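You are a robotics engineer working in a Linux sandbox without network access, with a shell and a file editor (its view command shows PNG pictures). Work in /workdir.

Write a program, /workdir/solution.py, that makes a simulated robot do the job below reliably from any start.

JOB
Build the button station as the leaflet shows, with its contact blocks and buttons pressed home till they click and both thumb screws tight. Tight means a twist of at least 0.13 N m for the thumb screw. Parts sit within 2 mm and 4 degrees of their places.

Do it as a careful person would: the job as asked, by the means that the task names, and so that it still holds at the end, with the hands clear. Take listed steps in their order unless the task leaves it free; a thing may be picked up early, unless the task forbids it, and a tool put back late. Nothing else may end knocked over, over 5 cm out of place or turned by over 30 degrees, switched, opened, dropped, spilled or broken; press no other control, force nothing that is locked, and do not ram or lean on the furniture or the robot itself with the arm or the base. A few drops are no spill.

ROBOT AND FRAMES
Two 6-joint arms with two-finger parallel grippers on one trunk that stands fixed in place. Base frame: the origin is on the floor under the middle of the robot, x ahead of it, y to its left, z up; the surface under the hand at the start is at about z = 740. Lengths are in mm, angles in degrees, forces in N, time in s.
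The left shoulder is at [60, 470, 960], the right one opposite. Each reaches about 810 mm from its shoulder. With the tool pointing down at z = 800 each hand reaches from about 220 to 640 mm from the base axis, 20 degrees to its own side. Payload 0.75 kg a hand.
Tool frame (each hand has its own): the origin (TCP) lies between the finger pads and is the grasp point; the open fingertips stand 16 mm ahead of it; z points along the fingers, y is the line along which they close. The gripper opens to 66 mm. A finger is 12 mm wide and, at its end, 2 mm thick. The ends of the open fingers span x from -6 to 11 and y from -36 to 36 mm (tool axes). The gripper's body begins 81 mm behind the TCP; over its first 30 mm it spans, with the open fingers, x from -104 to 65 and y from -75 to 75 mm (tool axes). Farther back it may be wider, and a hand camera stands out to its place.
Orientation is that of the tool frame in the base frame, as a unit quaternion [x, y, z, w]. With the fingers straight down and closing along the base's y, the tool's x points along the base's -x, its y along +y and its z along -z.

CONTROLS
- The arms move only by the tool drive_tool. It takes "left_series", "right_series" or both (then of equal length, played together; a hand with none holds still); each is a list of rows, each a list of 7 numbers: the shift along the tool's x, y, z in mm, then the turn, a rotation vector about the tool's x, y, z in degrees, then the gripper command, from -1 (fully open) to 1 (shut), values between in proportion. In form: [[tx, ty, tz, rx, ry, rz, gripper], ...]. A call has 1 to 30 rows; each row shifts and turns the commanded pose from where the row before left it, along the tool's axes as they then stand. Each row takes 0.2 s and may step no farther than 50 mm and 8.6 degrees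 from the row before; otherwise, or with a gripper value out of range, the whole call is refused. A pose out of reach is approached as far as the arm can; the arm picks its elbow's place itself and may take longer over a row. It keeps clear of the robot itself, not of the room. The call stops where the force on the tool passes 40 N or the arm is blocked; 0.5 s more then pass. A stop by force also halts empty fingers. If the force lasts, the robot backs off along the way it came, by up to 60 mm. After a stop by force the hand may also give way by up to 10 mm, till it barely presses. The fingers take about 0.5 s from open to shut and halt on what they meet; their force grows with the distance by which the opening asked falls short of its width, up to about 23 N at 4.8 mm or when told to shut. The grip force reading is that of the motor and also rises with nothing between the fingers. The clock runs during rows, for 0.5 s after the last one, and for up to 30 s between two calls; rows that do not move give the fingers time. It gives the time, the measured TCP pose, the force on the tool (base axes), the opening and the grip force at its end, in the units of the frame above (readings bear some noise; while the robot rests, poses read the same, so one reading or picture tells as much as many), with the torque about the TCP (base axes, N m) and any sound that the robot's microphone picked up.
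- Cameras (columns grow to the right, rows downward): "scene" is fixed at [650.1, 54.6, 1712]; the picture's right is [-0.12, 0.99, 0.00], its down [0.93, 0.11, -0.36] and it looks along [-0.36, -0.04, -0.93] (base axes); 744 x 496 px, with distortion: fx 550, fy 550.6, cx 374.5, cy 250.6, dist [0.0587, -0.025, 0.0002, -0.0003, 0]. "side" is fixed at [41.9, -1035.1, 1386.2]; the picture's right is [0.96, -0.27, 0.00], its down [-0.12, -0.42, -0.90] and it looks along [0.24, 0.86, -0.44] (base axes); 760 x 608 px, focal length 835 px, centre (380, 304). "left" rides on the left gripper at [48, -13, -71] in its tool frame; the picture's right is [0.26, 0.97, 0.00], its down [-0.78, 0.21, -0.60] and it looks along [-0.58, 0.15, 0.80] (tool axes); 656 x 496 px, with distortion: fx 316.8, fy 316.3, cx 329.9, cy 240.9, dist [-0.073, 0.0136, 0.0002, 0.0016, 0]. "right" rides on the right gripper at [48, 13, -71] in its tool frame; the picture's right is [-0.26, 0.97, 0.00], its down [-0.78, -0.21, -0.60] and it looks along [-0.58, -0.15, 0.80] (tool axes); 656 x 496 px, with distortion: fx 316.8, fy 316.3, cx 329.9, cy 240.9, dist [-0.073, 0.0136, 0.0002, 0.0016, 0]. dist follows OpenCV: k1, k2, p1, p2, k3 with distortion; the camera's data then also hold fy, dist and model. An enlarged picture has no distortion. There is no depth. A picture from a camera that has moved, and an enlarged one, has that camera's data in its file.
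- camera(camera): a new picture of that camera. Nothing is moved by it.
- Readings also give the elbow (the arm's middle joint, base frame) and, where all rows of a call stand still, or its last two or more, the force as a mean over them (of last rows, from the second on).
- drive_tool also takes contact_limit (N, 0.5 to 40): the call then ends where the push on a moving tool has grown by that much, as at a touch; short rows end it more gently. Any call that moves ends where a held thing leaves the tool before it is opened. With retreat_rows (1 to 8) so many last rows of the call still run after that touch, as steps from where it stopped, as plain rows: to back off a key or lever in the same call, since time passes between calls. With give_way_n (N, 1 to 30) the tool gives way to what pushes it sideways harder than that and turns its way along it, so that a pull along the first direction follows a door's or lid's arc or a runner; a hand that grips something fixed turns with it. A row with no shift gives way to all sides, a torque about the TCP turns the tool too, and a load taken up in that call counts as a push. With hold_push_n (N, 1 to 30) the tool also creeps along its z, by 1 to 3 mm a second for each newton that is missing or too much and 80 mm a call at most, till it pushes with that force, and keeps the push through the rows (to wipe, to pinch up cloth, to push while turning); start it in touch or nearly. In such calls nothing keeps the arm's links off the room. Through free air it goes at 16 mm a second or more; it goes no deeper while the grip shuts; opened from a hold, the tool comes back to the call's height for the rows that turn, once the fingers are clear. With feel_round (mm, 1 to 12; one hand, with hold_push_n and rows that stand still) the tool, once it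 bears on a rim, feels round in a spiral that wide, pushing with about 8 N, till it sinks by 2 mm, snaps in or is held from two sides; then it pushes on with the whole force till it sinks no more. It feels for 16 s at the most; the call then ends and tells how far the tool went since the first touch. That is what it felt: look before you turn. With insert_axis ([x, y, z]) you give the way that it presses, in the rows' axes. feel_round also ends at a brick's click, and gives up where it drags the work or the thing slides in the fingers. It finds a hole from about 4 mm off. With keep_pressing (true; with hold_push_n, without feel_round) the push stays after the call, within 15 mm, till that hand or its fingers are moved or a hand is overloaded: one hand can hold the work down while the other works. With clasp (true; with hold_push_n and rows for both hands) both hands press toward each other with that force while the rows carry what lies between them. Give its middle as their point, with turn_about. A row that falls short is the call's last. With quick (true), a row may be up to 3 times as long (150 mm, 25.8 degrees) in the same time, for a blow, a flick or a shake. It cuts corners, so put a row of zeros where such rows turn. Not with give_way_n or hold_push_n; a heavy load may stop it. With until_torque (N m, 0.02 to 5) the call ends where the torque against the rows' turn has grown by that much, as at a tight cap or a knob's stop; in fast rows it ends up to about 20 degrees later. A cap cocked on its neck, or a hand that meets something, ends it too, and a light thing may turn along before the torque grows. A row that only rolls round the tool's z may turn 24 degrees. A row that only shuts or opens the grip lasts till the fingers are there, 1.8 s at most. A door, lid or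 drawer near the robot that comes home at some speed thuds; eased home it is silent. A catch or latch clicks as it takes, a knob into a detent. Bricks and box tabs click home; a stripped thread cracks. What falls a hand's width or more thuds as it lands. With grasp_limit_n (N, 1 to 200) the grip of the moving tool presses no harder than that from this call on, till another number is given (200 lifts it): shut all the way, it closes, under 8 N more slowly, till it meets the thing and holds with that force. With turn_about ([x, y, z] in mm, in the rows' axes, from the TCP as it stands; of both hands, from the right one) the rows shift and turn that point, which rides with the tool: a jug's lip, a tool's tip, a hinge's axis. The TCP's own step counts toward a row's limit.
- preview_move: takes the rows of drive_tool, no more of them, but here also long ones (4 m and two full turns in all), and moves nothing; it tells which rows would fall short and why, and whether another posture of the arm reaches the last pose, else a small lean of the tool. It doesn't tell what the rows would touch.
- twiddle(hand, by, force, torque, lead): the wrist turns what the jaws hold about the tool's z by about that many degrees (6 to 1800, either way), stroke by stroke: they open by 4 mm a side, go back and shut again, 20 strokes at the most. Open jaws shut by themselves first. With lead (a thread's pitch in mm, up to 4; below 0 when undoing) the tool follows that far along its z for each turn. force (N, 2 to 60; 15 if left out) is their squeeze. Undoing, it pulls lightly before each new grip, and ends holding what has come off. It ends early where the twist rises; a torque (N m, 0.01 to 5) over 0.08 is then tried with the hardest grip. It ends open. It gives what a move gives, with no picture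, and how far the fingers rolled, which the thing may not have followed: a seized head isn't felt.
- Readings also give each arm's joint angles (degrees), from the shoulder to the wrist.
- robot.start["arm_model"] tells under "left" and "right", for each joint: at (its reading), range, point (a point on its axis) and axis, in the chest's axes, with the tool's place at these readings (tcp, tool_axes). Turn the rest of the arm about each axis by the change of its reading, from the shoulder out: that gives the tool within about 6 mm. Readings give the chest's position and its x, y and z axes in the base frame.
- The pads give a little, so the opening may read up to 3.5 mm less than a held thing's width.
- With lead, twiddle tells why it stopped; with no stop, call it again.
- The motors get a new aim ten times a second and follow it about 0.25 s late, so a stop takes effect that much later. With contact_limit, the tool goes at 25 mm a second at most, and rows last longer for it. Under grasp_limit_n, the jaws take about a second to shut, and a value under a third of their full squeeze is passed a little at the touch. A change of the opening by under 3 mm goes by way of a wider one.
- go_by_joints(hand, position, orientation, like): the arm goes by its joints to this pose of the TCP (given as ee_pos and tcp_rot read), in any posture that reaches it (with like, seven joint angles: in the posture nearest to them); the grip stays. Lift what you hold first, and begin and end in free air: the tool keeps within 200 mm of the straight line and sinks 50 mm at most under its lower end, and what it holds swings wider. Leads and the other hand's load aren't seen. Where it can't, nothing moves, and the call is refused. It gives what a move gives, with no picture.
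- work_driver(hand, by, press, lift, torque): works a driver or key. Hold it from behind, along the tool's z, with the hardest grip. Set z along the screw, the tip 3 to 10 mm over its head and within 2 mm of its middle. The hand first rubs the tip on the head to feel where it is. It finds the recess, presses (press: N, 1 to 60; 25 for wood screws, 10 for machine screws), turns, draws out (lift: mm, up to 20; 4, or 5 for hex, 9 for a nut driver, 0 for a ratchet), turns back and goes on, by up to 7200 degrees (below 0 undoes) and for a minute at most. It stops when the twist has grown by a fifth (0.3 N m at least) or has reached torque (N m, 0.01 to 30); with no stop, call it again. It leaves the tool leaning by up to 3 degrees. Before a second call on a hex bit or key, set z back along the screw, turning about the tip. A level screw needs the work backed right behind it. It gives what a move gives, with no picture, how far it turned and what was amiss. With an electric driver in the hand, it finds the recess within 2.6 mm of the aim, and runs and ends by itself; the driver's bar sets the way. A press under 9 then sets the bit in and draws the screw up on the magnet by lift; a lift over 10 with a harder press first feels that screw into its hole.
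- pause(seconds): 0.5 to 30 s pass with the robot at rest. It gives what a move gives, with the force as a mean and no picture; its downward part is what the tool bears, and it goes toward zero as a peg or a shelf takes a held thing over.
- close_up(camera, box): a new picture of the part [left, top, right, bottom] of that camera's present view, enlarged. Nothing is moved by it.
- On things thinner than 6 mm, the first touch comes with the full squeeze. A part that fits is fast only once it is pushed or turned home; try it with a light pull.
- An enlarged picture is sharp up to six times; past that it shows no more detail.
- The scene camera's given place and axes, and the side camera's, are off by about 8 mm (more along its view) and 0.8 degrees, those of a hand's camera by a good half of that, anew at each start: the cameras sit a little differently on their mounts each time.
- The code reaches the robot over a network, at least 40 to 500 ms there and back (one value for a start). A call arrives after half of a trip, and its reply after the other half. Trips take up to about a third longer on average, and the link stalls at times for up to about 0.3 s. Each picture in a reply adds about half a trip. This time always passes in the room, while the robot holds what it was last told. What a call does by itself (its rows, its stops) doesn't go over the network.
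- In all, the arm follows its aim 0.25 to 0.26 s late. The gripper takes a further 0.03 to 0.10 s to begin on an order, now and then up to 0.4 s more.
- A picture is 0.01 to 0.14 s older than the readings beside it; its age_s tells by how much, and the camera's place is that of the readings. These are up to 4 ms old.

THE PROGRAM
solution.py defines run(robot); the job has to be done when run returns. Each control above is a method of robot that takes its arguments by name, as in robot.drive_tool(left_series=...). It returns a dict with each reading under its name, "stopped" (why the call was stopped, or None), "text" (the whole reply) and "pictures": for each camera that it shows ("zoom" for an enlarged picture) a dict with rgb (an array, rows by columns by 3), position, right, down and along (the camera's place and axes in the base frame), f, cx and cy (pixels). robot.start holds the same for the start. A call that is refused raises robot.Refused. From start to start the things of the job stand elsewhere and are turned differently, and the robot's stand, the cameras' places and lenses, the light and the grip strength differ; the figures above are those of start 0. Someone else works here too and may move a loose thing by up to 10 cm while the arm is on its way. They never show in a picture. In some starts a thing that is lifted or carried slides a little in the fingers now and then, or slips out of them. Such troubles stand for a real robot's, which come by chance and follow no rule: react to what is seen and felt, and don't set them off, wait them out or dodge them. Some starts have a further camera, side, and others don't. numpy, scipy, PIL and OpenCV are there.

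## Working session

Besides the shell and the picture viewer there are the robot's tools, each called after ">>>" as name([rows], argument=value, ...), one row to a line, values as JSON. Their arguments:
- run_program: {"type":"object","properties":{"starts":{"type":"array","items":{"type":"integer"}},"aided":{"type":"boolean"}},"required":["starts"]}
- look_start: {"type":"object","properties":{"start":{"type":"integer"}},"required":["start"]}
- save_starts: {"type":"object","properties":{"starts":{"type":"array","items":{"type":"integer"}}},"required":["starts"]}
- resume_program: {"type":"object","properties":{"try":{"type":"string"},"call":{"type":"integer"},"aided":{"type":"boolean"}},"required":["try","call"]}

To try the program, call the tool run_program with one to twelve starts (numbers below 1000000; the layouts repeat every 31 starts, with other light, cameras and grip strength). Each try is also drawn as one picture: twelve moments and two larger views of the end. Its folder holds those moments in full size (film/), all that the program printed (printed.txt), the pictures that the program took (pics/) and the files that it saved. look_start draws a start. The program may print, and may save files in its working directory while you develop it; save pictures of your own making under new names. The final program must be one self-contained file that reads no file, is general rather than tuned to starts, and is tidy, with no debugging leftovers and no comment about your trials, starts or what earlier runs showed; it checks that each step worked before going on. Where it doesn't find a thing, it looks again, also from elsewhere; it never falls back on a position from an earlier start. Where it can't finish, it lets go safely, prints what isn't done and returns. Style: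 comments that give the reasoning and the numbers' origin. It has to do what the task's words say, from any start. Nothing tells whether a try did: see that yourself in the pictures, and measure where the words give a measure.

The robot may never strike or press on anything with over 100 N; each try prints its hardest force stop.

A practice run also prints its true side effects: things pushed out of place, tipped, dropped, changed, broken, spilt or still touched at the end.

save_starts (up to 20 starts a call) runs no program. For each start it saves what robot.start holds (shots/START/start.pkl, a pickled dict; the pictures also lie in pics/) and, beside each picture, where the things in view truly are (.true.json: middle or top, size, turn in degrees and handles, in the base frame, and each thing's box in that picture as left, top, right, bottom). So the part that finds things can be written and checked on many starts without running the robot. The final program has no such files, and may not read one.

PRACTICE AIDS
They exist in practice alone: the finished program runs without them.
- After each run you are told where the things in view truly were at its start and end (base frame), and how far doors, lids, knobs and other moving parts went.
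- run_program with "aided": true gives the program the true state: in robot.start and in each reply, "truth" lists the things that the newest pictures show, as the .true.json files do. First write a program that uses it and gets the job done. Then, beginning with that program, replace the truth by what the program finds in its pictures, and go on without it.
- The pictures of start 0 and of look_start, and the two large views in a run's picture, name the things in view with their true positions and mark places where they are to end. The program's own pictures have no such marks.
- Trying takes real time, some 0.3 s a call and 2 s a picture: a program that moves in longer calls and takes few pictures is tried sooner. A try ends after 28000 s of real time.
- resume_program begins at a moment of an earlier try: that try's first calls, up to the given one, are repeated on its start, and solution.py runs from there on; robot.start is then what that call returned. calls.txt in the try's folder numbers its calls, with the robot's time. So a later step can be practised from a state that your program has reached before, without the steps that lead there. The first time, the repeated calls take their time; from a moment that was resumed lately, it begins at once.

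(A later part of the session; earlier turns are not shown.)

```bash
cd /workdir; sed -n 312,350p src/i_job.py; cat src/h_arm.py
```

```text
            return (world.station() @ seat @ shift(corner - held_back * back + height * Z)
                    @ turn(tipped * np.cross(Z, tilt)) @ shift(-corner))

        # It is lined up just above the base's rim, or the cover.
        hover = max(depth, RIM - seat[2, 3]) + 7
        arm.travel(at(hover + 14, 1, 1) @ arm.hold)
        error = self.aim(arm, lambda: at(hover, 1, 1), corner, 0.9)
        push = (world.station() @ seat)[:3, :3] @ np.sign(back)
        # The first step is held for a while, as the shoulder is slower than the wrist.
        steps = 3 * [(at(depth - 1.6, 1, 1), -3 * Z)] + [
            (at(depth - 2.5, 0, 1), 2 * push - 3 * Z), (at(depth - 3, 0, 1), 2.5 * push - 3 * Z),
            (at(depth - 4.5, 0, 0), 1.5 * push - 5 * Z), (at(0, 0, 0), -6 * Z), (at(0, 0, 0), -press * Z)]
        arm.bear([(error @ T @ arm.hold, force) for T, force in steps], apply(inv(arm.hold), corner))
        part.clicked = "snap" in world.heard and part.kind is not COVER
        self.log_enter(arm, seat)
        if not part.clicked and (inv(seat) @ self.held_at(arm))[2, 3] > 0.7 * depth:
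            raise Trouble(f"the {part.name} has missed its place")
        # A block clicks as it gets home, but a button up to 2 mm before that.
        part.seat, part.done, part.presses = seat, part.clicked and part.kind is BLOCK, 0
        self.release(arm)

    def claim(self, part):
        """Note it if a part stands in its place, for pulling it out could lift the whole station.

        Gives how much too high it stands then. The cover is 6 mm high while it sits on the rim.
        """
        if part.pose is not None and part.kind is not SCREW:
            seat, points = self.seat(part), part.kind.points
            seen = part.kind.likest(inv(self.world.station()) @ part.pose, seat)
            off = apply(seen, points) - apply(seat, points)
            highest = 3 if part.kind is COVER else ENTRY[part.kind][3] - 1
            if off[:, 2].max() < highest and np.abs(off[:, :2]).max() < 4:
                part.pose, part.seat = None, seat
                return off[:, 2].mean()

    def hover(self, point):
        """Bring the nearer hand upright over a point, its last joint in the middle of its range."""
        arm = self.use(min(SIDE, key=lambda side: norm(shoulder(side) - point)))
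        q = arm.joints(arm.upright(rot(180 * Y), point)) * [1, 1, 1, 1, 1, 0]


# ----------------------------------------------------------------------------------------------
# Moving an arm. All poses here are true ones; the readings' offsets are taken off on the way out.
# ----------------------------------------------------------------------------------------------

class Trouble(Exception):
    """A step did not go as it should."""


# A fit or a search for a pose that has no solution counts as such a step, too.
SETBACKS = (Trouble, ValueError)


class Arm:
    """Each soft joint rests SAG below its aim and trails it by DRAG, in the way it last moved
    (its lean). Rows are steps from the robot's last command, so that is tracked as `aim`."""

    SAG = np.array([0, 1.2, 0.45, 0, 0, 0])
    DRAG = np.array([0.12, 0.62, 0.38, 0.15, 0.15, 0.13])
    # N mm for each degree that a joint is held back from its aim, measured against a fixed stop.
    STIFFNESS = np.array([750, 4600, 4000, 180, 650, 180.0])
    ROLL_FRICTION = 0.7     # degrees by which the last joint may trail with nothing to turn

    def __init__(self, world, side):
        self.world, self.side, self.robot = world, side, world.robot
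        self.opening, self.lean, self.aim = OPEN, np.zeros(6), None
        # What it carries, the tool's pose in that part's frame, and the opening as it was taken.
        self.part, self.hold, self.held_gap = None, None, 0.0
        self.parked = False
        self.note(self.robot.start)

    def note(self, reply):
        self.q = self.world.postures[self.side] = np.delete(reply[f"{self.side}_joint angles"], 2)
        self.gap = self.world.gaps[self.side] = reply[f"{self.side}_finger_gap"]
        self.torque = np.array(reply[f"{self.side}_torque"])
        return reply

    @property
    def offsets(self):
        return self.world.x[World.JOINTS[self.side]]

    @property
    def tool(self):
        return forward(self.side, self.q + self.offsets)

    def joints(self, T):
        return inverse(self.side, T) - self.offsets

    def demand(self, q):
        if not np.isfinite(q).all():
            raise Trouble(f"the {self.side} arm cannot reach where it has to go")

    def aimed(self):
        """The joints' aims. After a stop they can only be guessed from where the joints rest."""
        if self.aim is None:
            self.aim = forward(self.side, self.q - self.SAG + self.DRAG * self.lean)
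        return inverse(self.side, self.aim)

    def within_reach(self, T):
        """Raised, a stretched arm may fall short; it then draws in a little."""
        for _ in range(100):
            if inverse(self.side, T)[2] > 15:
                break
            T = shift(3 * unit((shoulder(self.side) - apply(T, -HAND_LENGTH * Z)) * [1, 1, 0])) @ T
        return T

    def upright(self, R, point):
        """The pose rolled like R with the fingers' ends at a point; a stretched arm has to lean."""
        T = pose(align(R[:, 2], -Z) @ R, point)
        lean = unit(np.cross(Z, shoulder(self.side) - point))
        poses = [nudge(T, np.r_[0, 0, 0, a * lean]) @ shift(-FINGER_END * Z) for a in range(15)]
        return next((S for S in poses if self.joints(S)[2] > 25), poses[-1])

    def jump(self, q):
        """Go by joints, through free air. That also sets the command to a known pose."""
        lean, aim = np.where(np.abs(q - self.q) > 2, np.sign(q - self.q), 0), forward(self.side, q - self.SAG)
        try:
            reply = self.note(self.robot.go_by_joints(
                hand=self.side, position=aim[:3, 3].tolist(), like=np.insert(q, 2, 0).tolist(),
                orientation=Rotation.from_matrix(aim[:3, :3]).as_quat().tolist()))
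        except self.robot.Refused:
            return False
        self.lean, self.aim = lean, None if reply["stopped"] else aim
        return not reply["stopped"]

    def send(self, rows):
        """Drive the tool; gives the reason if the robot stopped short."""
        grip = 1 - 2 * self.opening / OPEN
        rows = [[*map(float, row), grip] for row in rows]
        self.parked = False
        try:
            reply = self.note(self.robot.drive_tool(**{f"{self.side}_series": rows}))
        except self.robot.Refused as refusal:
            self.aim = None
            raise Trouble(f"a move of the {self.side} arm was refused: {refusal}") from None
        self.world.heard += str(reply.get("heard") or "")
        if reply["stopped"] or "out of reach" in reply["text"]:
            self.aim = None
        if self.part and self.gap < min(self.held_gap / 2, 3):
            lost, self.part = self.part, None
            raise Trouble(f"the {lost.name} has left the jaws")
        return reply["stopped"]

    def steer(self, aims, step):
        """Move the joints' aims through these angles, straight from each to the next, step mm a row."""
        self.demand(aims)
        rows = []
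        for aim in aims:
            goal = forward(self.side, aim)
            whole = untwist(inv(self.aim) @ goal)
            n = int(max(norm(whole[:3]) / step, norm(whole[3:]) / min(8.2, step / 2))) + 1
            stations = [self.aim @ twist(whole * k / n) for k in range(n + 1)]
            rows += [untwist(inv(a) @ b) for a, b in zip(stations, stations[1:])]
            self.aim = goal
        for k in range(0, len(rows), 30):
            stopped = self.send(rows[k:k + 30])
            if stopped:
                return stopped

    def follow(self, path, step=42, pushes=None):
        """Go through these joint readings; gives the reason if the robot stopped short.

        pushes: by how much more the joints are to aim at each of them, to bear on something.
        """
        aim, last, aims = self.aimed(), self.q, []
        for q, push in zip(path, np.zeros_like(path) if pushes is None else pushes):
            lean = np.where(np.abs(q - last) > 0.02, np.sign(q - last), self.lean)
            # The shoulder's friction is worth 5 N, which a hand that bears down must not lose.
            if pushes is not None and (q - last)[1] > -0.4:
                lean[1] = 1
            slack = self.DRAG * (lean - self.lean)
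            # The slack of joints that turn back is taken up first, so that all start together.
            if np.abs(slack[1:3]).max() > 0.3 and pushes is None:
                aims.append(aim + slack)
            aim, self.lean, last = aim + slack + q - last, lean, q
            aims.append(aim + push)
        return self.steer(aims, step)

    def rise(self, height):
        """Move straight up."""
        path = [self.within_reach(shift(z * Z) @ self.tool) for z in np.linspace(0, height, 4)[1:]]
        return self.follow(self.joints(np.array(path)), 16)

    def roll(self, by):
        """Turn the last joint alone; gives the twist (N m) that it then has beyond its friction."""
        self.aimed()
        n = int(abs(by) / 24) + 1
        self.aim = self.aim @ turn(by * Z)
        if self.send([[0, 0, 0, 0, 0, by / n]] * n):
            raise Trouble(f"the {self.side} hand was stopped as it turned")
        self.lean[5] = np.sign(by) * SIDE[self.side]
        return (self.lean[5] * (self.aimed() - self.q)[5] - self.ROLL_FRICTION) * self.STIFFNESS[5] / 1000

    def rates(self, q, point):
        """How a point of the tool moves and turns for a degree of each joint."""
        here, *near = (forward(self.side, q + self.offsets + d) @ shift(point)
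                       for d in np.vstack([0 * q, 0.01 * np.eye(6)]))
        return np.column_stack([np.r_[T[:3, 3] - here[:3, 3], rotvec(T @ inv(here))] for T in near]) * 100

    def toward(self, goal, point, q):
        """The readings, near q, that put a point of the tool where it is with the tool at goal.

        Waist and elbow stick and slip by several millimetres, so they stay as they are wherever
        the wrist can make up for it by leaning a degree or so.
        """
        wanted = self.joints(goal)
        self.demand(wanted)
        J = self.rates(wanted, point) * np.array([[10], [10], [10], [1], [1], [1.5]])
        for moving in ([1, 3, 4, 5], [0, 1, 3, 4, 5]):
            off = q - wanted
            off[moving] -= np.linalg.lstsq(J[:, moving], J @ off, rcond=None)[0]
            if norm(J @ off) < 1.7:
                return wanted + off
        return wanted

    def creep(self, goal, point=PADS):
        """A short, exact move."""
        return self.follow([self.toward(goal, point, self.q)], 8)

    def run_up(self, q, point):
        """A resting joint stays put till its aim is 0.6 degrees off, and then leaps. After a longer
        way it stops where it should, so it first backs off, to the side that lifts the point."""
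        shoulder_too = 0 != q[1] - self.q[1] < 0.8
        back = 1.3 * np.sign(self.rates(q, point)[2] + 0.3) * [0, shoulder_too, 0, 1, 1, 1]
        return self.follow([q + back, q], 8)

    def bear(self, steps, point):
        """Go through (tool pose, force) pairs, from free air. The arm is a spring, so the force is
        had by aiming beyond the pose; a hand that meets nothing goes that much too far."""
        path, pushes = [self.q], []
        for T, force in steps:
            path.append(self.toward(T, point, path[-1]))
            pushes.append(self.rates(path[-1], point)[:3].T @ force * np.degrees(1) / self.STIFFNESS)
        return self.follow(path[1:], 8, pushes)

    def relax(self):
        """Aim each joint where it is, so that nothing springs when the jaws open."""
        self.lean = np.zeros(6)
        if self.aim is not None:
            self.steer([self.q - self.SAG], 20)

    def travel(self, goal):
        """Go to a pose by the joints' shortest way, raised over whatever lies between."""
        terrain, start, end = Terrain(self.world, self.part), self.q + self.offsets, inverse(self.side, goal)
        self.demand(end)
        fine = np.linspace(start, end, 60)
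        poses = np.array([forward(self.side, q) for q in fine])
        load = [apply(inv(self.hold), self.part.kind.points)] if self.part else []
        need = np.maximum(16 - terrain.headroom(poses, max(self.gap, self.opening), load), 0)
        lift = np.minimum(np.maximum.accumulate(need), np.maximum.accumulate(need[::-1])[::-1])
        # As few stations as rows are needed, each as high as its neighbourhood asks.
        rows = sum(max(norm(d[:3]) / 40, norm(d[3:]) / 7.6) for d in map(untwist, inv(poses[:-1]) @ poses[1:]))
        n = int(rows) + 1
        lift = maximum_filter1d(lift, 2 * (30 // n) + 1, mode="nearest")
        path = []
        for s in np.linspace(0, 1, n + 1):
            T = forward(self.side, start + s * (end - start))
            T[2, 3] += np.interp(s, np.linspace(0, 1, 60), lift)
            path.append(self.within_reach(T))
        path = path[int(lift[0] == 0):] + [goal] * int(lift[-1] > 0)
        stopped = self.follow(self.joints(np.array(path)))
        if stopped:
            raise Trouble(f"the {self.side} arm was stopped on its way: {stopped}")

    def grip(self, opening):
        self.opening = min(opening, OPEN)
        self.send([np.zeros(6)])

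    def park(self):
        """High up beside the table's near corner, where it hides nothing from the scene camera."""
        if not self.parked:
            s = SIDE[self.side]
            goal = pose(rot(-20 * s * Z) @ rot(180 * Y), [260, -560 * s, 1080])
            if self.tool[2, 3] < 990 or not self.jump(self.joints(goal)):
                self.travel(goal)
            self.parked = True

    def look(self):
        """A picture from this hand, which also tells better than the readings where the hand is."""
        world = self.world
        picture = world.shoot(self.side)
        self.q = picture.q
        held = self.part and (self.part.meshes, inv(self.hold @ world.mount(self.side)))
        picture.placed = world.learn(picture, held=held)
        if not picture.placed:
            # Either the board hardly shows, or it has been pushed.
            doubt = world.P.copy()
            world.loosen(World.BOARD, [4, 4, 0.7])
            picture.placed = world.learn(picture, search=True, held=held)
            world.P = world.P if picture.placed else doubt
        picture.tool = picture.pose @ inv(world.mount(self.side))
        return picture

    def viewpoints(self, point, distance):
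        """Free poses from which this hand's camera has a point in the middle of its picture."""
        poses = np.array([turn(Z * yaw) @ turn(Y * (180 + pitch))
                          for yaw in range(0, 360, 20) for pitch in (-25, 0, 25)])
        poses[:, :3, 3] = point - (poses @ MOUNT[self.side] @ shift(distance * Z))[:, :3, 3]
        free = Terrain(self.world, self.part).headroom(poses, OPEN) > 25
        return poses[free & (strain(self.joints(poses)) < 2)]

    def overlook(self, part, take):
        """Free poses from which to look at a part, the one most like the grasp first.

        The part is to show a little above the picture's middle, clear of the fingers.
        """
        middle = apply(part.pose, (part.kind.points.min(0) + part.kind.points.max(0)) / 2)
        sight = MOUNT[self.side] @ turn(17 * X)
        leans = [pose(align(take[:3, 2], unit(take[:3, 2] - k * Z)) @ take[:3, :3]) for k in (0, 2)]
        rolls = [turn(Z * yaw) @ leans[1] for yaw in (40, -40, 80, -80, 180)]
        rolls += [turn(Z * yaw) @ turn(Y * (180 + pitch)) for yaw in range(0, 360, 30) for pitch in (35, -35)]
        terrain, found = Terrain(self.world), []
        for R in leans + rolls:
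            poses = np.array([shift(middle) @ R @ shift(-apply(sight, distance * Z))
                              for distance in (150, 175, 200, 230)])
            found += list(poses[(terrain.headroom(poses, OPEN) > 4) & (strain(self.joints(poses)) < 5)][:1])
        return found
```

```bash
cd /workdir; cat src/e_world.py src/f_find.py
```

```text
# ----------------------------------------------------------------------------------------------
# What is known of the room: where the board, the cameras and the hands truly are, and the parts
# ----------------------------------------------------------------------------------------------

class Part:
    def __init__(self, name, kind, colour):
        self.name, self.kind, self.colour = name, kind, colour
        self.meshes = kind.meshes[colour]
        self.pose = None        # where it lies loose, if that is known
        self.checked = False    # whether that pose comes from a close look
        self.sought = False     # whether it has been looked for everywhere, in vain
        self.seat = None        # its pose in the station's frame, once it is there
        self.presses = 0        # how often it has been pressed there with the fingertips
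        self.clicked = self.done = False

    @property
    def centre(self):
        return apply(self.pose, self.kind.centre)


class World:
    """The arms' readings are off by a fixed angle at each joint, the cameras sit askew and the
    board lies loose. All of that is one state x with covariance P, which every picture of the
    board narrows, as in a Kalman filter."""

    BOARD, BASE, SCENE = slice(0, 3), slice(3, 6), slice(6, 12)
    JOINTS = {"left": slice(12, 18), "right": slice(24, 30)}
    MOUNT = {"left": slice(18, 24), "right": slice(30, 36)}
    # Standard deviations at the start. The base has under a millimetre of play in its cleats.
    ARM_DOUBT = [1.0, 0.45, 0.45, 2.6, 1.5, 2.6, 3.5, 3.5, 6, 0.35, 0.35, 0.35]
    DOUBT = np.r_[15, 15, 1.5, 0.4, 0.4, 0.2, 6, 6, 6, 0.6, 0.6, 0.6, ARM_DOUBT, ARM_DOUBT]
    JITTER = np.array([0.25, 0.25, 0.25, 0.06, 0.06, 0.06])     # of a hand's camera, each picture

    def __init__(self, robot):
        self.robot, self.gains = robot, {}
        self.gaps, self.postures = {}, {}       # each hand's opening and each arm's joint readings
        self.x, self.P = np.zeros(36), np.diag(self.DOUBT ** 2)
        self.leaflet = None
        self.table = np.zeros(2)    # where the board first lay, from which the table's edges are reckoned
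        self.empty = []         # where a part seemed to lie, but a close look showed none
        self.heard = ""         # the sounds during the present step
        self.blocks = [Part(f"{c} contact block", BLOCK, c) for c in SLOT_Y]
        self.cover = Part("cover", COVER, "cover")
        self.screws = [Part(f"{n} thumb screw", SCREW, "black") for n in ("first", "second")]
        self.buttons = [Part(f"{c} button", MUSHROOM if c == "red" else BUTTON, c) for c in SLOT_Y]
        self.parts = [*self.blocks, self.cover, *self.screws, *self.buttons]

    def board(self, x=None):
        v = (self.x if x is None else x)[self.BOARD]
        return pose(rot(Z * v[2]), [v[0], v[1], 0])

    def station(self, x=None):
        v = (self.x if x is None else x)[self.BASE]
        return self.board(x) @ pose(rot(Z * v[2]), STATION + [v[0], v[1], 0])

    def on_table(self, points, margin=0):
        x, y = np.moveaxis(points[..., :2] - self.table, -1, 0)
        return (x > TABLE_EDGE + margin) & (np.abs(y) < TABLE_SIDE - margin)

    def mount(self, side, x=None):
        return MOUNT[side] @ twist((self.x if x is None else x)[self.MOUNT[side]])

    def camera(self, picture, x):
        side = picture.camera
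        if side == "scene":
            return nudge(picture.told, x[self.SCENE])
        return forward(side, picture.q + x[self.JOINTS[side]]) @ self.mount(side, x)

    def fixed(self, x=None):
        """The board, the base and what is built into it, as (meshes, pose)."""
        S = self.station(x)
        return ([(BOARD, self.board(x)), (BASE, S)]
                + [(p.meshes, S @ p.seat) for p in self.parts if p.seat is not None])

    def loose(self, but=None):
        return ([(p.meshes, p.pose) for p in self.parts if p.pose is not None and p is not but]
                + [(LEAFLET, T) for T in [self.leaflet] if T is not None])

    def fingers(self, picture, x=None):
        """What shows of the robot, in the camera's frame; of a hand, first its two wedges."""
        if picture.camera == "scene":
            return [(meshes, inv(picture.pose) @ links(side, q + self.x[self.JOINTS[side]])[k])
                    for side, q in self.postures.items() for k, meshes in LIMBS.items()]
        T = inv(self.mount(picture.camera, x))
        return [(FINGERS[s][k], T @ shift(Y * s * picture.gap / 2)) for k in (0, 1) for s in (1, -1)]

    def backdrop(self, picture, things):
        C = inv(picture.pose)
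        return self.fingers(picture) + [(meshes, C @ T) for meshes, T in things]

    def shoot(self, camera, box=None):
        reply = (self.robot.camera(camera=camera) if box is None
                 else self.robot.close_up(camera=camera, box=[int(v) for v in box]))
        return self.develop(camera, reply["pictures"][camera if box is None else "zoom"])

    def develop(self, camera, data):
        picture = Picture(data, self.gains.get(camera))
        picture.camera = camera
        if camera in SIDE:
            picture.q = inverse(camera, picture.told @ inv(MOUNT[camera]))
            picture.gap = self.gaps[camera]
        picture.pose = self.camera(picture, self.x)
        return picture

    def balance(self, picture):
        """Take the camera's brightness and colour cast from the blue mat."""
        uv = picture.grid(9)
        _, paint, _ = picture.draw(self.backdrop(picture, self.fixed()), uv)
        seen = picture.at(uv, picture.raw)[paint == MATERIALS.index("mat")]
        seen = seen[(seen[:, 2] > 1.15 * seen[:, 0]) & (seen[:, 2] > 0.2)]
        if len(seen) > 60:
            self.gains[picture.camera] = np.median(seen, 0) / PAINT["mat"]
            picture.set_gain(self.gains[picture.camera])

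    def loosen(self, part, doubt):
        self.P[part, part] += np.diag(np.square(doubt))

    def learn(self, picture, search=False, fingers=False, held=None):
        """Fit the state to the edges of the fixed things, or of the fingers.

        Gives the share of those edges that were found, and 0 if the fit is not to be believed.
        """
        jitter = self.JITTER * (0.1 if picture.camera == "scene" else 1)
        if picture.camera in SIDE and not fingers:
            # The joints' errors change a little with posture and load.
            self.loosen(self.JOINTS[picture.camera], np.full(6, 0.03))
        L = np.linalg.cholesky(self.P)
        others = self.loose()

        def place(z):
            x = self.x + L @ z[:36]
            C = inv(self.camera(picture, x) @ twist(z[36:] * jitter))
            own = self.fingers(picture, x) + ([held] if held else [])
            room = [(meshes, C @ T) for meshes, T in self.fixed(x) + others]
            return [own + room if fingers else room + own]

        fit = Fit([picture], place, 42, 2 if fingers else len(self.fixed()), spacing=8)
        (fit.search() if search else fit).refine((12, 8, 5, 3) if search else (7, 4, 3))
        good = fit.support > 0.3 and fit.count > (130 if search and not fingers else 15) and fit.x @ fit.x < 40
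        self.last_fit = fit
        if good:
            self.x = self.x + L @ fit.x[:36]
            self.P = L @ inv(fit.information)[:36, :36] @ L.T + 1e-8 * np.eye(36)
            picture.pose = self.camera(picture, self.x) @ twist(fit.x[36:] * jitter)
        return fit.support * good

    def find_fingers(self, picture):
        """A camera is off most along its view, and a fit from too far off catches one finger only."""
        x, P, tries = self.x, self.P, []
        for along in (0, 7, -7, 14, -14):
            self.x, self.P = x + along * np.eye(36)[self.MOUNT[picture.camera]][2], P
            tries.append((self.learn(picture, search=True, fingers=True), self.x, self.P))
        support, *best = max(tries, key=lambda t: t[0])
        self.x, self.P = best if support > 0.45 else (x, P)
        return support > 0.45

    def find_board(self, picture):
        """The mat is the one large blue patch on the grey table."""
        step = 5
        x, y = np.meshgrid(np.arange(190, 800, step), np.arange(-700, 700, step))
        uv = picture.pixel(np.stack([x, y, 0 * x + BOARD_Z], -1))
        seen, inside = picture.at(uv, picture.raw) + 0.03, picture.contains(uv)
        blue = np.log(seen[..., 2] / seen[..., 0])
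        blue = np.clip(blue - np.percentile(blue[inside], 35), 0, 0.25) - 0.125
        share = cv2.blur(blue * inside, tuple((2 * BOARD_HALF / step).astype(int).tolist()),
                         borderType=cv2.BORDER_CONSTANT)
        self.x[self.BOARD] = x.flat[share.argmax()], y.flat[share.argmax()], 0
        self.loosen(self.BOARD, self.DOUBT[self.BOARD])
        self.balance(picture)
        return self.learn(picture, search=True)

    def find_leaflet(self, picture):
        """Slide and turn the leaflet behind the board till its red dots fall on red."""
        red = np.maximum(picture.rgb[..., 0] - picture.rgb[..., 1:].max(-1) - 0.08, 0)
        scale = picture.f / (picture.pose[2, 3] - TABLE_Z)
        best = np.r_[self.x[0] + 205, self.x[1], 0]
        for reach, blur in (([45, 180, 14], 7), ([8, 9, 2.5], 3)):
            tries = best + reach * np.stack(np.meshgrid(
                *(np.linspace(-1, 1, n) for n in (15, 55, 15))), -1).reshape(225, 55, 3)
            a = np.radians(tries[..., 2])
            soft = cv2.GaussianBlur(red, (0, 0), blur * scale)
            score = sum(np.sqrt(picture.at(picture.pixel(np.stack(
                [tries[..., 0] + u * np.cos(a) - v * np.sin(a), tries[..., 1] + u * np.sin(a) + v * np.cos(a),
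                 0 * a + TABLE_Z + w], -1)), soft)) for u, v, w in LEAFLET_DOTS)
            best = tries.reshape(-1, 3)[score.argmax()]
        self.leaflet = pose(rot(Z * best[2]), [best[0], best[1], TABLE_Z])


# ----------------------------------------------------------------------------------------------
# Finding parts: draw each way a part can lie, and keep what explains the picture best
# ----------------------------------------------------------------------------------------------

def tint_and_shade(seen, expected):
    """The squared difference in tint, and the logarithm of the ratio of brightness."""
    seen, expected = seen + 0.06, expected + 0.06
    a, b = seen.sum(-1, keepdims=True), expected.sum(-1, keepdims=True)
    return ((seen / a - expected / b) ** 2).sum(-1), np.log(a / b)[..., 0]


def ground(things, point):
    """The height of whatever a part would rest on at this point; none rests on the leaflet."""
    above = inv(pose(rot(180 * X), [*point[:2], 1000]))
    depth = cast([(meshes, above @ T) for meshes, T in things if meshes is not LEAFLET], Z[None])[0]
    return max(round(1000 - min(depth[0], 1000), 1), TABLE_Z)


class Patch:
    """The pixels of a grid, and how badly the known things explain each of them."""

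    def __init__(self, world, picture, uv, things):
        self.picture, self.uv, self.things = picture, uv, things
        self.items = world.backdrop(picture, things)
        owner, self.paint, normal = picture.draw(self.items, uv)
        self.seen = picture.at(uv)
        # Nothing shows behind a finger or the leaflet, and the table's edge ends the search.
        self.free = (picture.contains(uv, 1) & ((owner < 0) | (owner >= len(world.fingers(picture))))
                     & (self.paint != MATERIALS.index("paper")))
        self.on_table = world.on_table(picture.on_level(uv, TABLE_Z + 10))
        tint, shade = tint_and_shade(self.seen, picture.look(self.paint, normal))
        # Table and mat are each as bright as their lighter half is hereabouts.
        plain = np.zeros_like(self.free)
        for name in ("table", "mat"):
            mine = (self.paint == MATERIALS.index(name)) & self.free & self.on_table
            if (mine & (tint < 0.05 ** 2)).sum() > 40:
                shade[mine] -= np.percentile(shade[mine & (tint < 0.05 ** 2)], 60)
            plain |= mine
        self.plain, self.tint, self.shade = plain, tint, shade
        lit = (shade / np.where(plain, 0.09, 0.22)) ** 2
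        shadow = np.where(shade < 0, 2.5 + (np.minimum(shade + 0.5, 0) / 0.15) ** 2, 99)
        self.cost = np.minimum(tint / np.where(plain, 0.025, 0.05) ** 2 + np.minimum(lit, shadow), 10)
        self.cost = np.where(self.on_table, self.cost, np.minimum(self.cost, 3))
        self.maps = {}

    def gain(self, paint, top):
        """For each pixel: how much better this paint explains it than the known things do."""
        if (paint, top) not in self.maps:
            name = MATERIALS[paint]
            expected = np.minimum(COLOURS[paint] * (1.0 if top else 0.7), 1 / self.picture.gain)
            tint, shade = tint_and_shade(self.seen, expected)
            # Metal mirrors anything; coloured plastic fades in highlights.
            spread = 0.45 if name == "steel" else 0.17 if name in ("white", "cover") and top else 0.3
            fade = 0.04 if np.ptp(COLOURS[paint]) < 0.1 else 0.075
            cost = tint / fade ** 2 + (shade / spread) ** 2 + 2 * np.log(spread / 0.12)
            self.maps[paint, top] = ((self.cost - np.minimum(cost, 10)) * self.free).astype(np.float32)
        return self.maps[paint, top]

    def layers(self, meshes, T):
        """The part alone as masks, one for each paint on its tops and on its sides."""
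        owner, paint, normal = self.picture.draw([(meshes, inv(self.picture.pose) @ T)], self.uv)
        label = np.where(owner == 0, 2 * paint + (normal @ self.picture.pose[2, :3] > 0.5), -1)
        return {divmod(int(k), 2): label == k for k in np.unique(label) if k >= 0}


class Sighting:
    """A part of some kind and colour at a pose, fitted to one picture."""

    def __init__(self, patch, kind, colour, T):
        self.patch, self.kind, self.colour, self.pose = patch, kind, colour, T
        self.score = self.support = 0.0

    @property
    def centre(self):
        return apply(self.pose, self.kind.centre)

    @property
    def plain(self):
        """Stains, lettering and shadows may have a part's colour, but not its edges."""
        return self.score > 25 and self.support > 0.24

    def refine(self, lift=0.3, tilt=0.5):
        """Fit the edges, with that much doubt about height and tilt, and weigh the evidence."""
        patch, kind, meshes = self.patch, self.kind, self.kind.meshes[self.colour]
        picture, start = patch.picture, self.pose @ shift(kind.centre)
        C, doubt = inv(picture.pose), np.array([2.5, 2.5, lift, tilt, tilt, 7])
        scale = picture.f / norm(start[:3, 3] - picture.pose[:3, 3])

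        def moved(x):
            return nudge(start, x * doubt) @ shift(-kind.centre)

        fit = Fit([picture], lambda x: [[(meshes, C @ moved(x))] + patch.items], 6,
                  spacing=max(3, 2 * scale))
        if kind is COVER:
            fit.search(3, 200)
        fit.refine([max(3, int(mm * scale)) for mm in ((4, 4, 2, 1) if tilt > 2 else (3, 1.5, 1))])
        found = Sighting(patch, kind, self.colour, moved(fit.x))
        area = sum(patch.gain(*key)[mask].sum() for key, mask in patch.layers(meshes, found.pose).items())
        step = norm(patch.uv[0, 1] - patch.uv[0, 0]) / scale
        found.support, found.fit = fit.support, fit
        found.area = area * step ** 2
        found.edge = (fit.support - 0.25) * fit.count * fit.spacing / scale
        found.score = found.area / 40 + found.edge - fit.x @ fit.x / 2
        # A fit that is free to tilt always gains a little, so it has to gain clearly.
        found.score -= (6 + 0.12 * abs(found.edge)) * (tilt > 2)
        return found

    def settle(self):
        """A picture hardly tells how far off a part is; but it neither hovers nor sinks in."""
        points, sight = apply(self.pose, self.kind.points), self.centre - self.patch.picture.pose[:3, 3]
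        under = points[norm((points - self.centre)[:, :2], axis=1) < 25]
        gap = under[:, 2].min() - ground(self.patch.things, self.centre)
        if abs(gap) > 1.5 and self.kind is not COVER:
            self.pose = shift(-sight * gap / sight[2]) @ self.pose
        return self


def patch_round(world, picture, point, half, things):
    scale = picture.f / norm(point - picture.pose[:3, 3])
    s = np.linspace(-half, half, 91) * scale
    return Patch(world, picture, picture.pixel(point) + np.stack(np.meshgrid(s, s), -1), things)


def placings(world, kind, uv, picture, things):
    """The ways in which a part seen at this pixel may lie."""
    spot = picture.on_level(uv, BOARD_Z + 12)
    local = apply(inv(world.board()), spot)[:2]
    inset = BOARD_HALF - np.abs(local)
    levels = {z for z, may in ((BOARD_Z, inset.min() > -12), (TABLE_Z, inset.min() < 8)) if may}
    # One that has slipped out of the jaws may also lie in the base or on the cover.
    for z in BOARD_Z + np.array([FLOOR, RIM, COVER_TOP - LEDGE, COVER_TOP]):
        level = ground(things, picture.on_level(uv, z + 12))
        levels |= {level} if level > BOARD_Z + 2 and abs(level - z) < 9 else set()
    turns = [rot(Z * yaw) @ rot(v) for v, period in kind.rests
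             for yaw in range(0, period, 10 if kind in (SCREW, COVER) else 20)]
    ways = [(R, z) for R in turns for z in levels]
    if kind is BLOCK and -28 < inset.min() < 5:
        # A block may stand on the table with one end up on the board's edge.
        outward = np.eye(3)[inset.argmin()] * np.sign(local[inset.argmin()])
        ways += [(rot(np.cross(Z, outward) * 21) @ R, TABLE_Z) for R in turns[:27]]
    for R, z in ways:
        height = apply(kind.resting(R, spot[:2], z), kind.centre)[2]
        yield kind.resting(R, picture.on_level(uv, height)[:2], z)


def identify(world, picture, point, kinds, things, reach=14, expected=None):
    """Sightings of these kinds within reach (mm) of a point, the best first.

    expected: a colour and a pose that are worth trying in any case.
    """
    half = max(kind.radius for kind in kinds) + reach + 3
    patch, uv = patch_round(world, picture, point, half, things), picture.pixel(point)
    n, step = int(np.ceil(reach / half * 45)), patch.uv[0, 1, 0] - patch.uv[0, 0, 0]
    guesses = []
    for kind in kinds:
        stand_in = MATERIALS.index(next(iter(kind.meshes)))
        for T in placings(world, kind, uv, picture, things):
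            layers = patch.layers(kind.shape, T)
            if not layers:
                continue
            u, v, w, h = cv2.boundingRect(np.any(list(layers.values()), 0)[n:-n, n:-n].astype(np.uint8))
            masks = {key: m[n + v:n + v + h, n + u:n + u + w].astype(np.float32) for key, m in layers.items()}

            def slide(paint, top, mask):
                return cv2.matchTemplate(patch.gain(paint, top)[v:v + h + 2 * n, u:u + w + 2 * n],
                                         mask, cv2.TM_CCORR)

            shared = sum(slide(*key, m) for key, m in masks.items() if key[0] != stand_in)
            for colour in kind.meshes:
                total = shared + sum(slide(MATERIALS.index(colour), key[1], m)
                                     for key, m in masks.items() if key[0] == stand_in)
                _, best, _, at = cv2.minMaxLoc(total)
                centre = apply(T, kind.centre)
                moved = picture.on_level(uv + (np.array(at) - n) * step, centre[2]) - centre
                guesses.append((best * (half / 45) ** 2, kind, colour, shift(moved) @ T))
    guesses.sort(key=lambda g: -g[0])
    # Only the best few unlike guesses are worth fitting.
    found = []
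    for area, kind, colour, T in guesses:
        if len(found) == 8 or area < 0.6 * guesses[0][0] - 500:
            break
        alike = [f for f in found if (f.kind, f.colour) == (kind, colour)]
        if len(alike) < 4 and all(norm(f.pose[:3, 2] - T[:3, 2]) > 0.3 or abs(f.pose[2, 3] - T[2, 3]) > 5
                                  or not kind.round and abs(f.pose[:3, 0] @ T[:3, 0]) < 0.85 for f in alike):
            found.append(Sighting(patch, kind, colour, T))
    if expected:
        found.append(Sighting(patch, kinds[0], *expected))
    found = sorted((f.refine() for f in found), key=lambda f: -f.score)
    # A part may be propped on something, unless it stands on a round end.
    found += [f.refine(2.5, 7) for f in found[:2]
              if not (f.kind is COVER and f.support > 0.5 or f.kind.round and abs(f.pose[2, 2]) > 0.99)]
    return sorted((f.settle() for f in found), key=lambda f: -f.score)


def seeds(world, picture, things):
    """Points at which something shows that the known things do not explain, the plainest first."""
    scale = picture.f / norm(picture.on_level(picture.size / 2, TABLE_Z) - picture.pose[:3, 3])
    uv = picture.grid(max(2.0, 2.2 * scale))
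    patch = Patch(world, picture, uv, things)
    # The light changes across a whole picture, so here brightness counts against the surroundings.
    around = cv2.medianBlur(np.clip(patch.shade * 100 + 128, 0, 255).astype(np.uint8), 31) / 100 - 1.28
    shade = patch.shade - np.where(patch.plain, around, 0)
    odd = np.minimum(patch.tint / 0.04 ** 2 + (shade / np.where(shade > 0, 0.1, 0.25)) ** 2, 8)
    odd = np.where(patch.plain, odd, np.maximum(patch.cost - 4, 0)) * patch.free * patch.on_table
    # Opening takes out lines and lettering, which are thinner than any part.
    odd = cv2.morphologyEx(odd.astype(np.float32), cv2.MORPH_OPEN, np.ones((3, 3), np.uint8))
    odd = cv2.GaussianBlur(odd, (0, 0), 3)
    peaks = (odd == cv2.dilate(odd, np.ones((11, 11), np.uint8))) & (odd > 1.5)
    return picture.on_level(uv[peaks][np.argsort(-odd[peaks])], BOARD_Z + 12)


def find_cover(world, picture, things):
    """The cover is known by its yellow ring; wood and brass are far less yellow."""
    spot = picture.on_level(picture.size / 2, TABLE_Z)
    uv = picture.grid(max(2.0, 3 * picture.f / norm(spot - picture.pose[:3, 3])))
    patch = Patch(world, picture, uv, things)
    yellow = (patch.seen[..., :2].min(-1) - patch.seen[..., 2] > 0.35) & patch.free & patch.on_table
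    yellow = cv2.GaussianBlur(yellow.astype(np.float32), (0, 0), 5)
    if yellow.max() < 0.1:
        return []
    at = uv.reshape(-1, 2)[yellow.argmax()]
    return identify(world, picture, picture.on_level(at, BOARD_Z + 35), [COVER], things, 9)


def share_out(world, pictures, parts):
    """Search the pictures for these parts, and give each the place that suits it best.

    An upturned button hides its colour, and gets the one that is left over.
    """
    things, places = world.fixed() + world.loose(), []
    kinds = list({part.kind: None for part in parts if part.kind is not COVER})
    for picture in pictures if parts else []:
        if world.cover in parts:
            places.append(find_cover(world, picture, things))
        for point in seeds(world, picture, things) if kinds else []:
            known = [k for k, found in enumerate(places) if found and norm((found[0].centre - point)[:2]) < 22]
            margin = 22 * picture.f / norm(point - picture.pose[:3, 3])
            if any(places[k][0].support > 0.5 for k in known) or not picture.contains(picture.pixel(point), margin):
                continue
            found = [f for f in identify(world, picture, point, kinds, things) if f.plain
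                     and (picture.camera in SIDE or all(norm(f.centre - p) > 25 for p in world.empty))]
            same = [f for f in places if f and found and norm((f[0].centre - found[0].centre)[:2]) < 16]
            if same:
                same[0][:] = sorted(same[0] + found, key=lambda f: -f.score)
            else:
                places.append(found)
    best = [[next((f for f in found if f.plain and (f.kind, f.colour) == (p.kind, p.colour)), None)
             for p in parts] for found in places]
    scores = np.reshape([[f.score if f else 0 for f in row] for row in best], (len(places), len(parts)))
    for i, j in zip(*linear_sum_assignment(-scores)):
        if best[i][j]:
            parts[j].pose = best[i][j].pose
```

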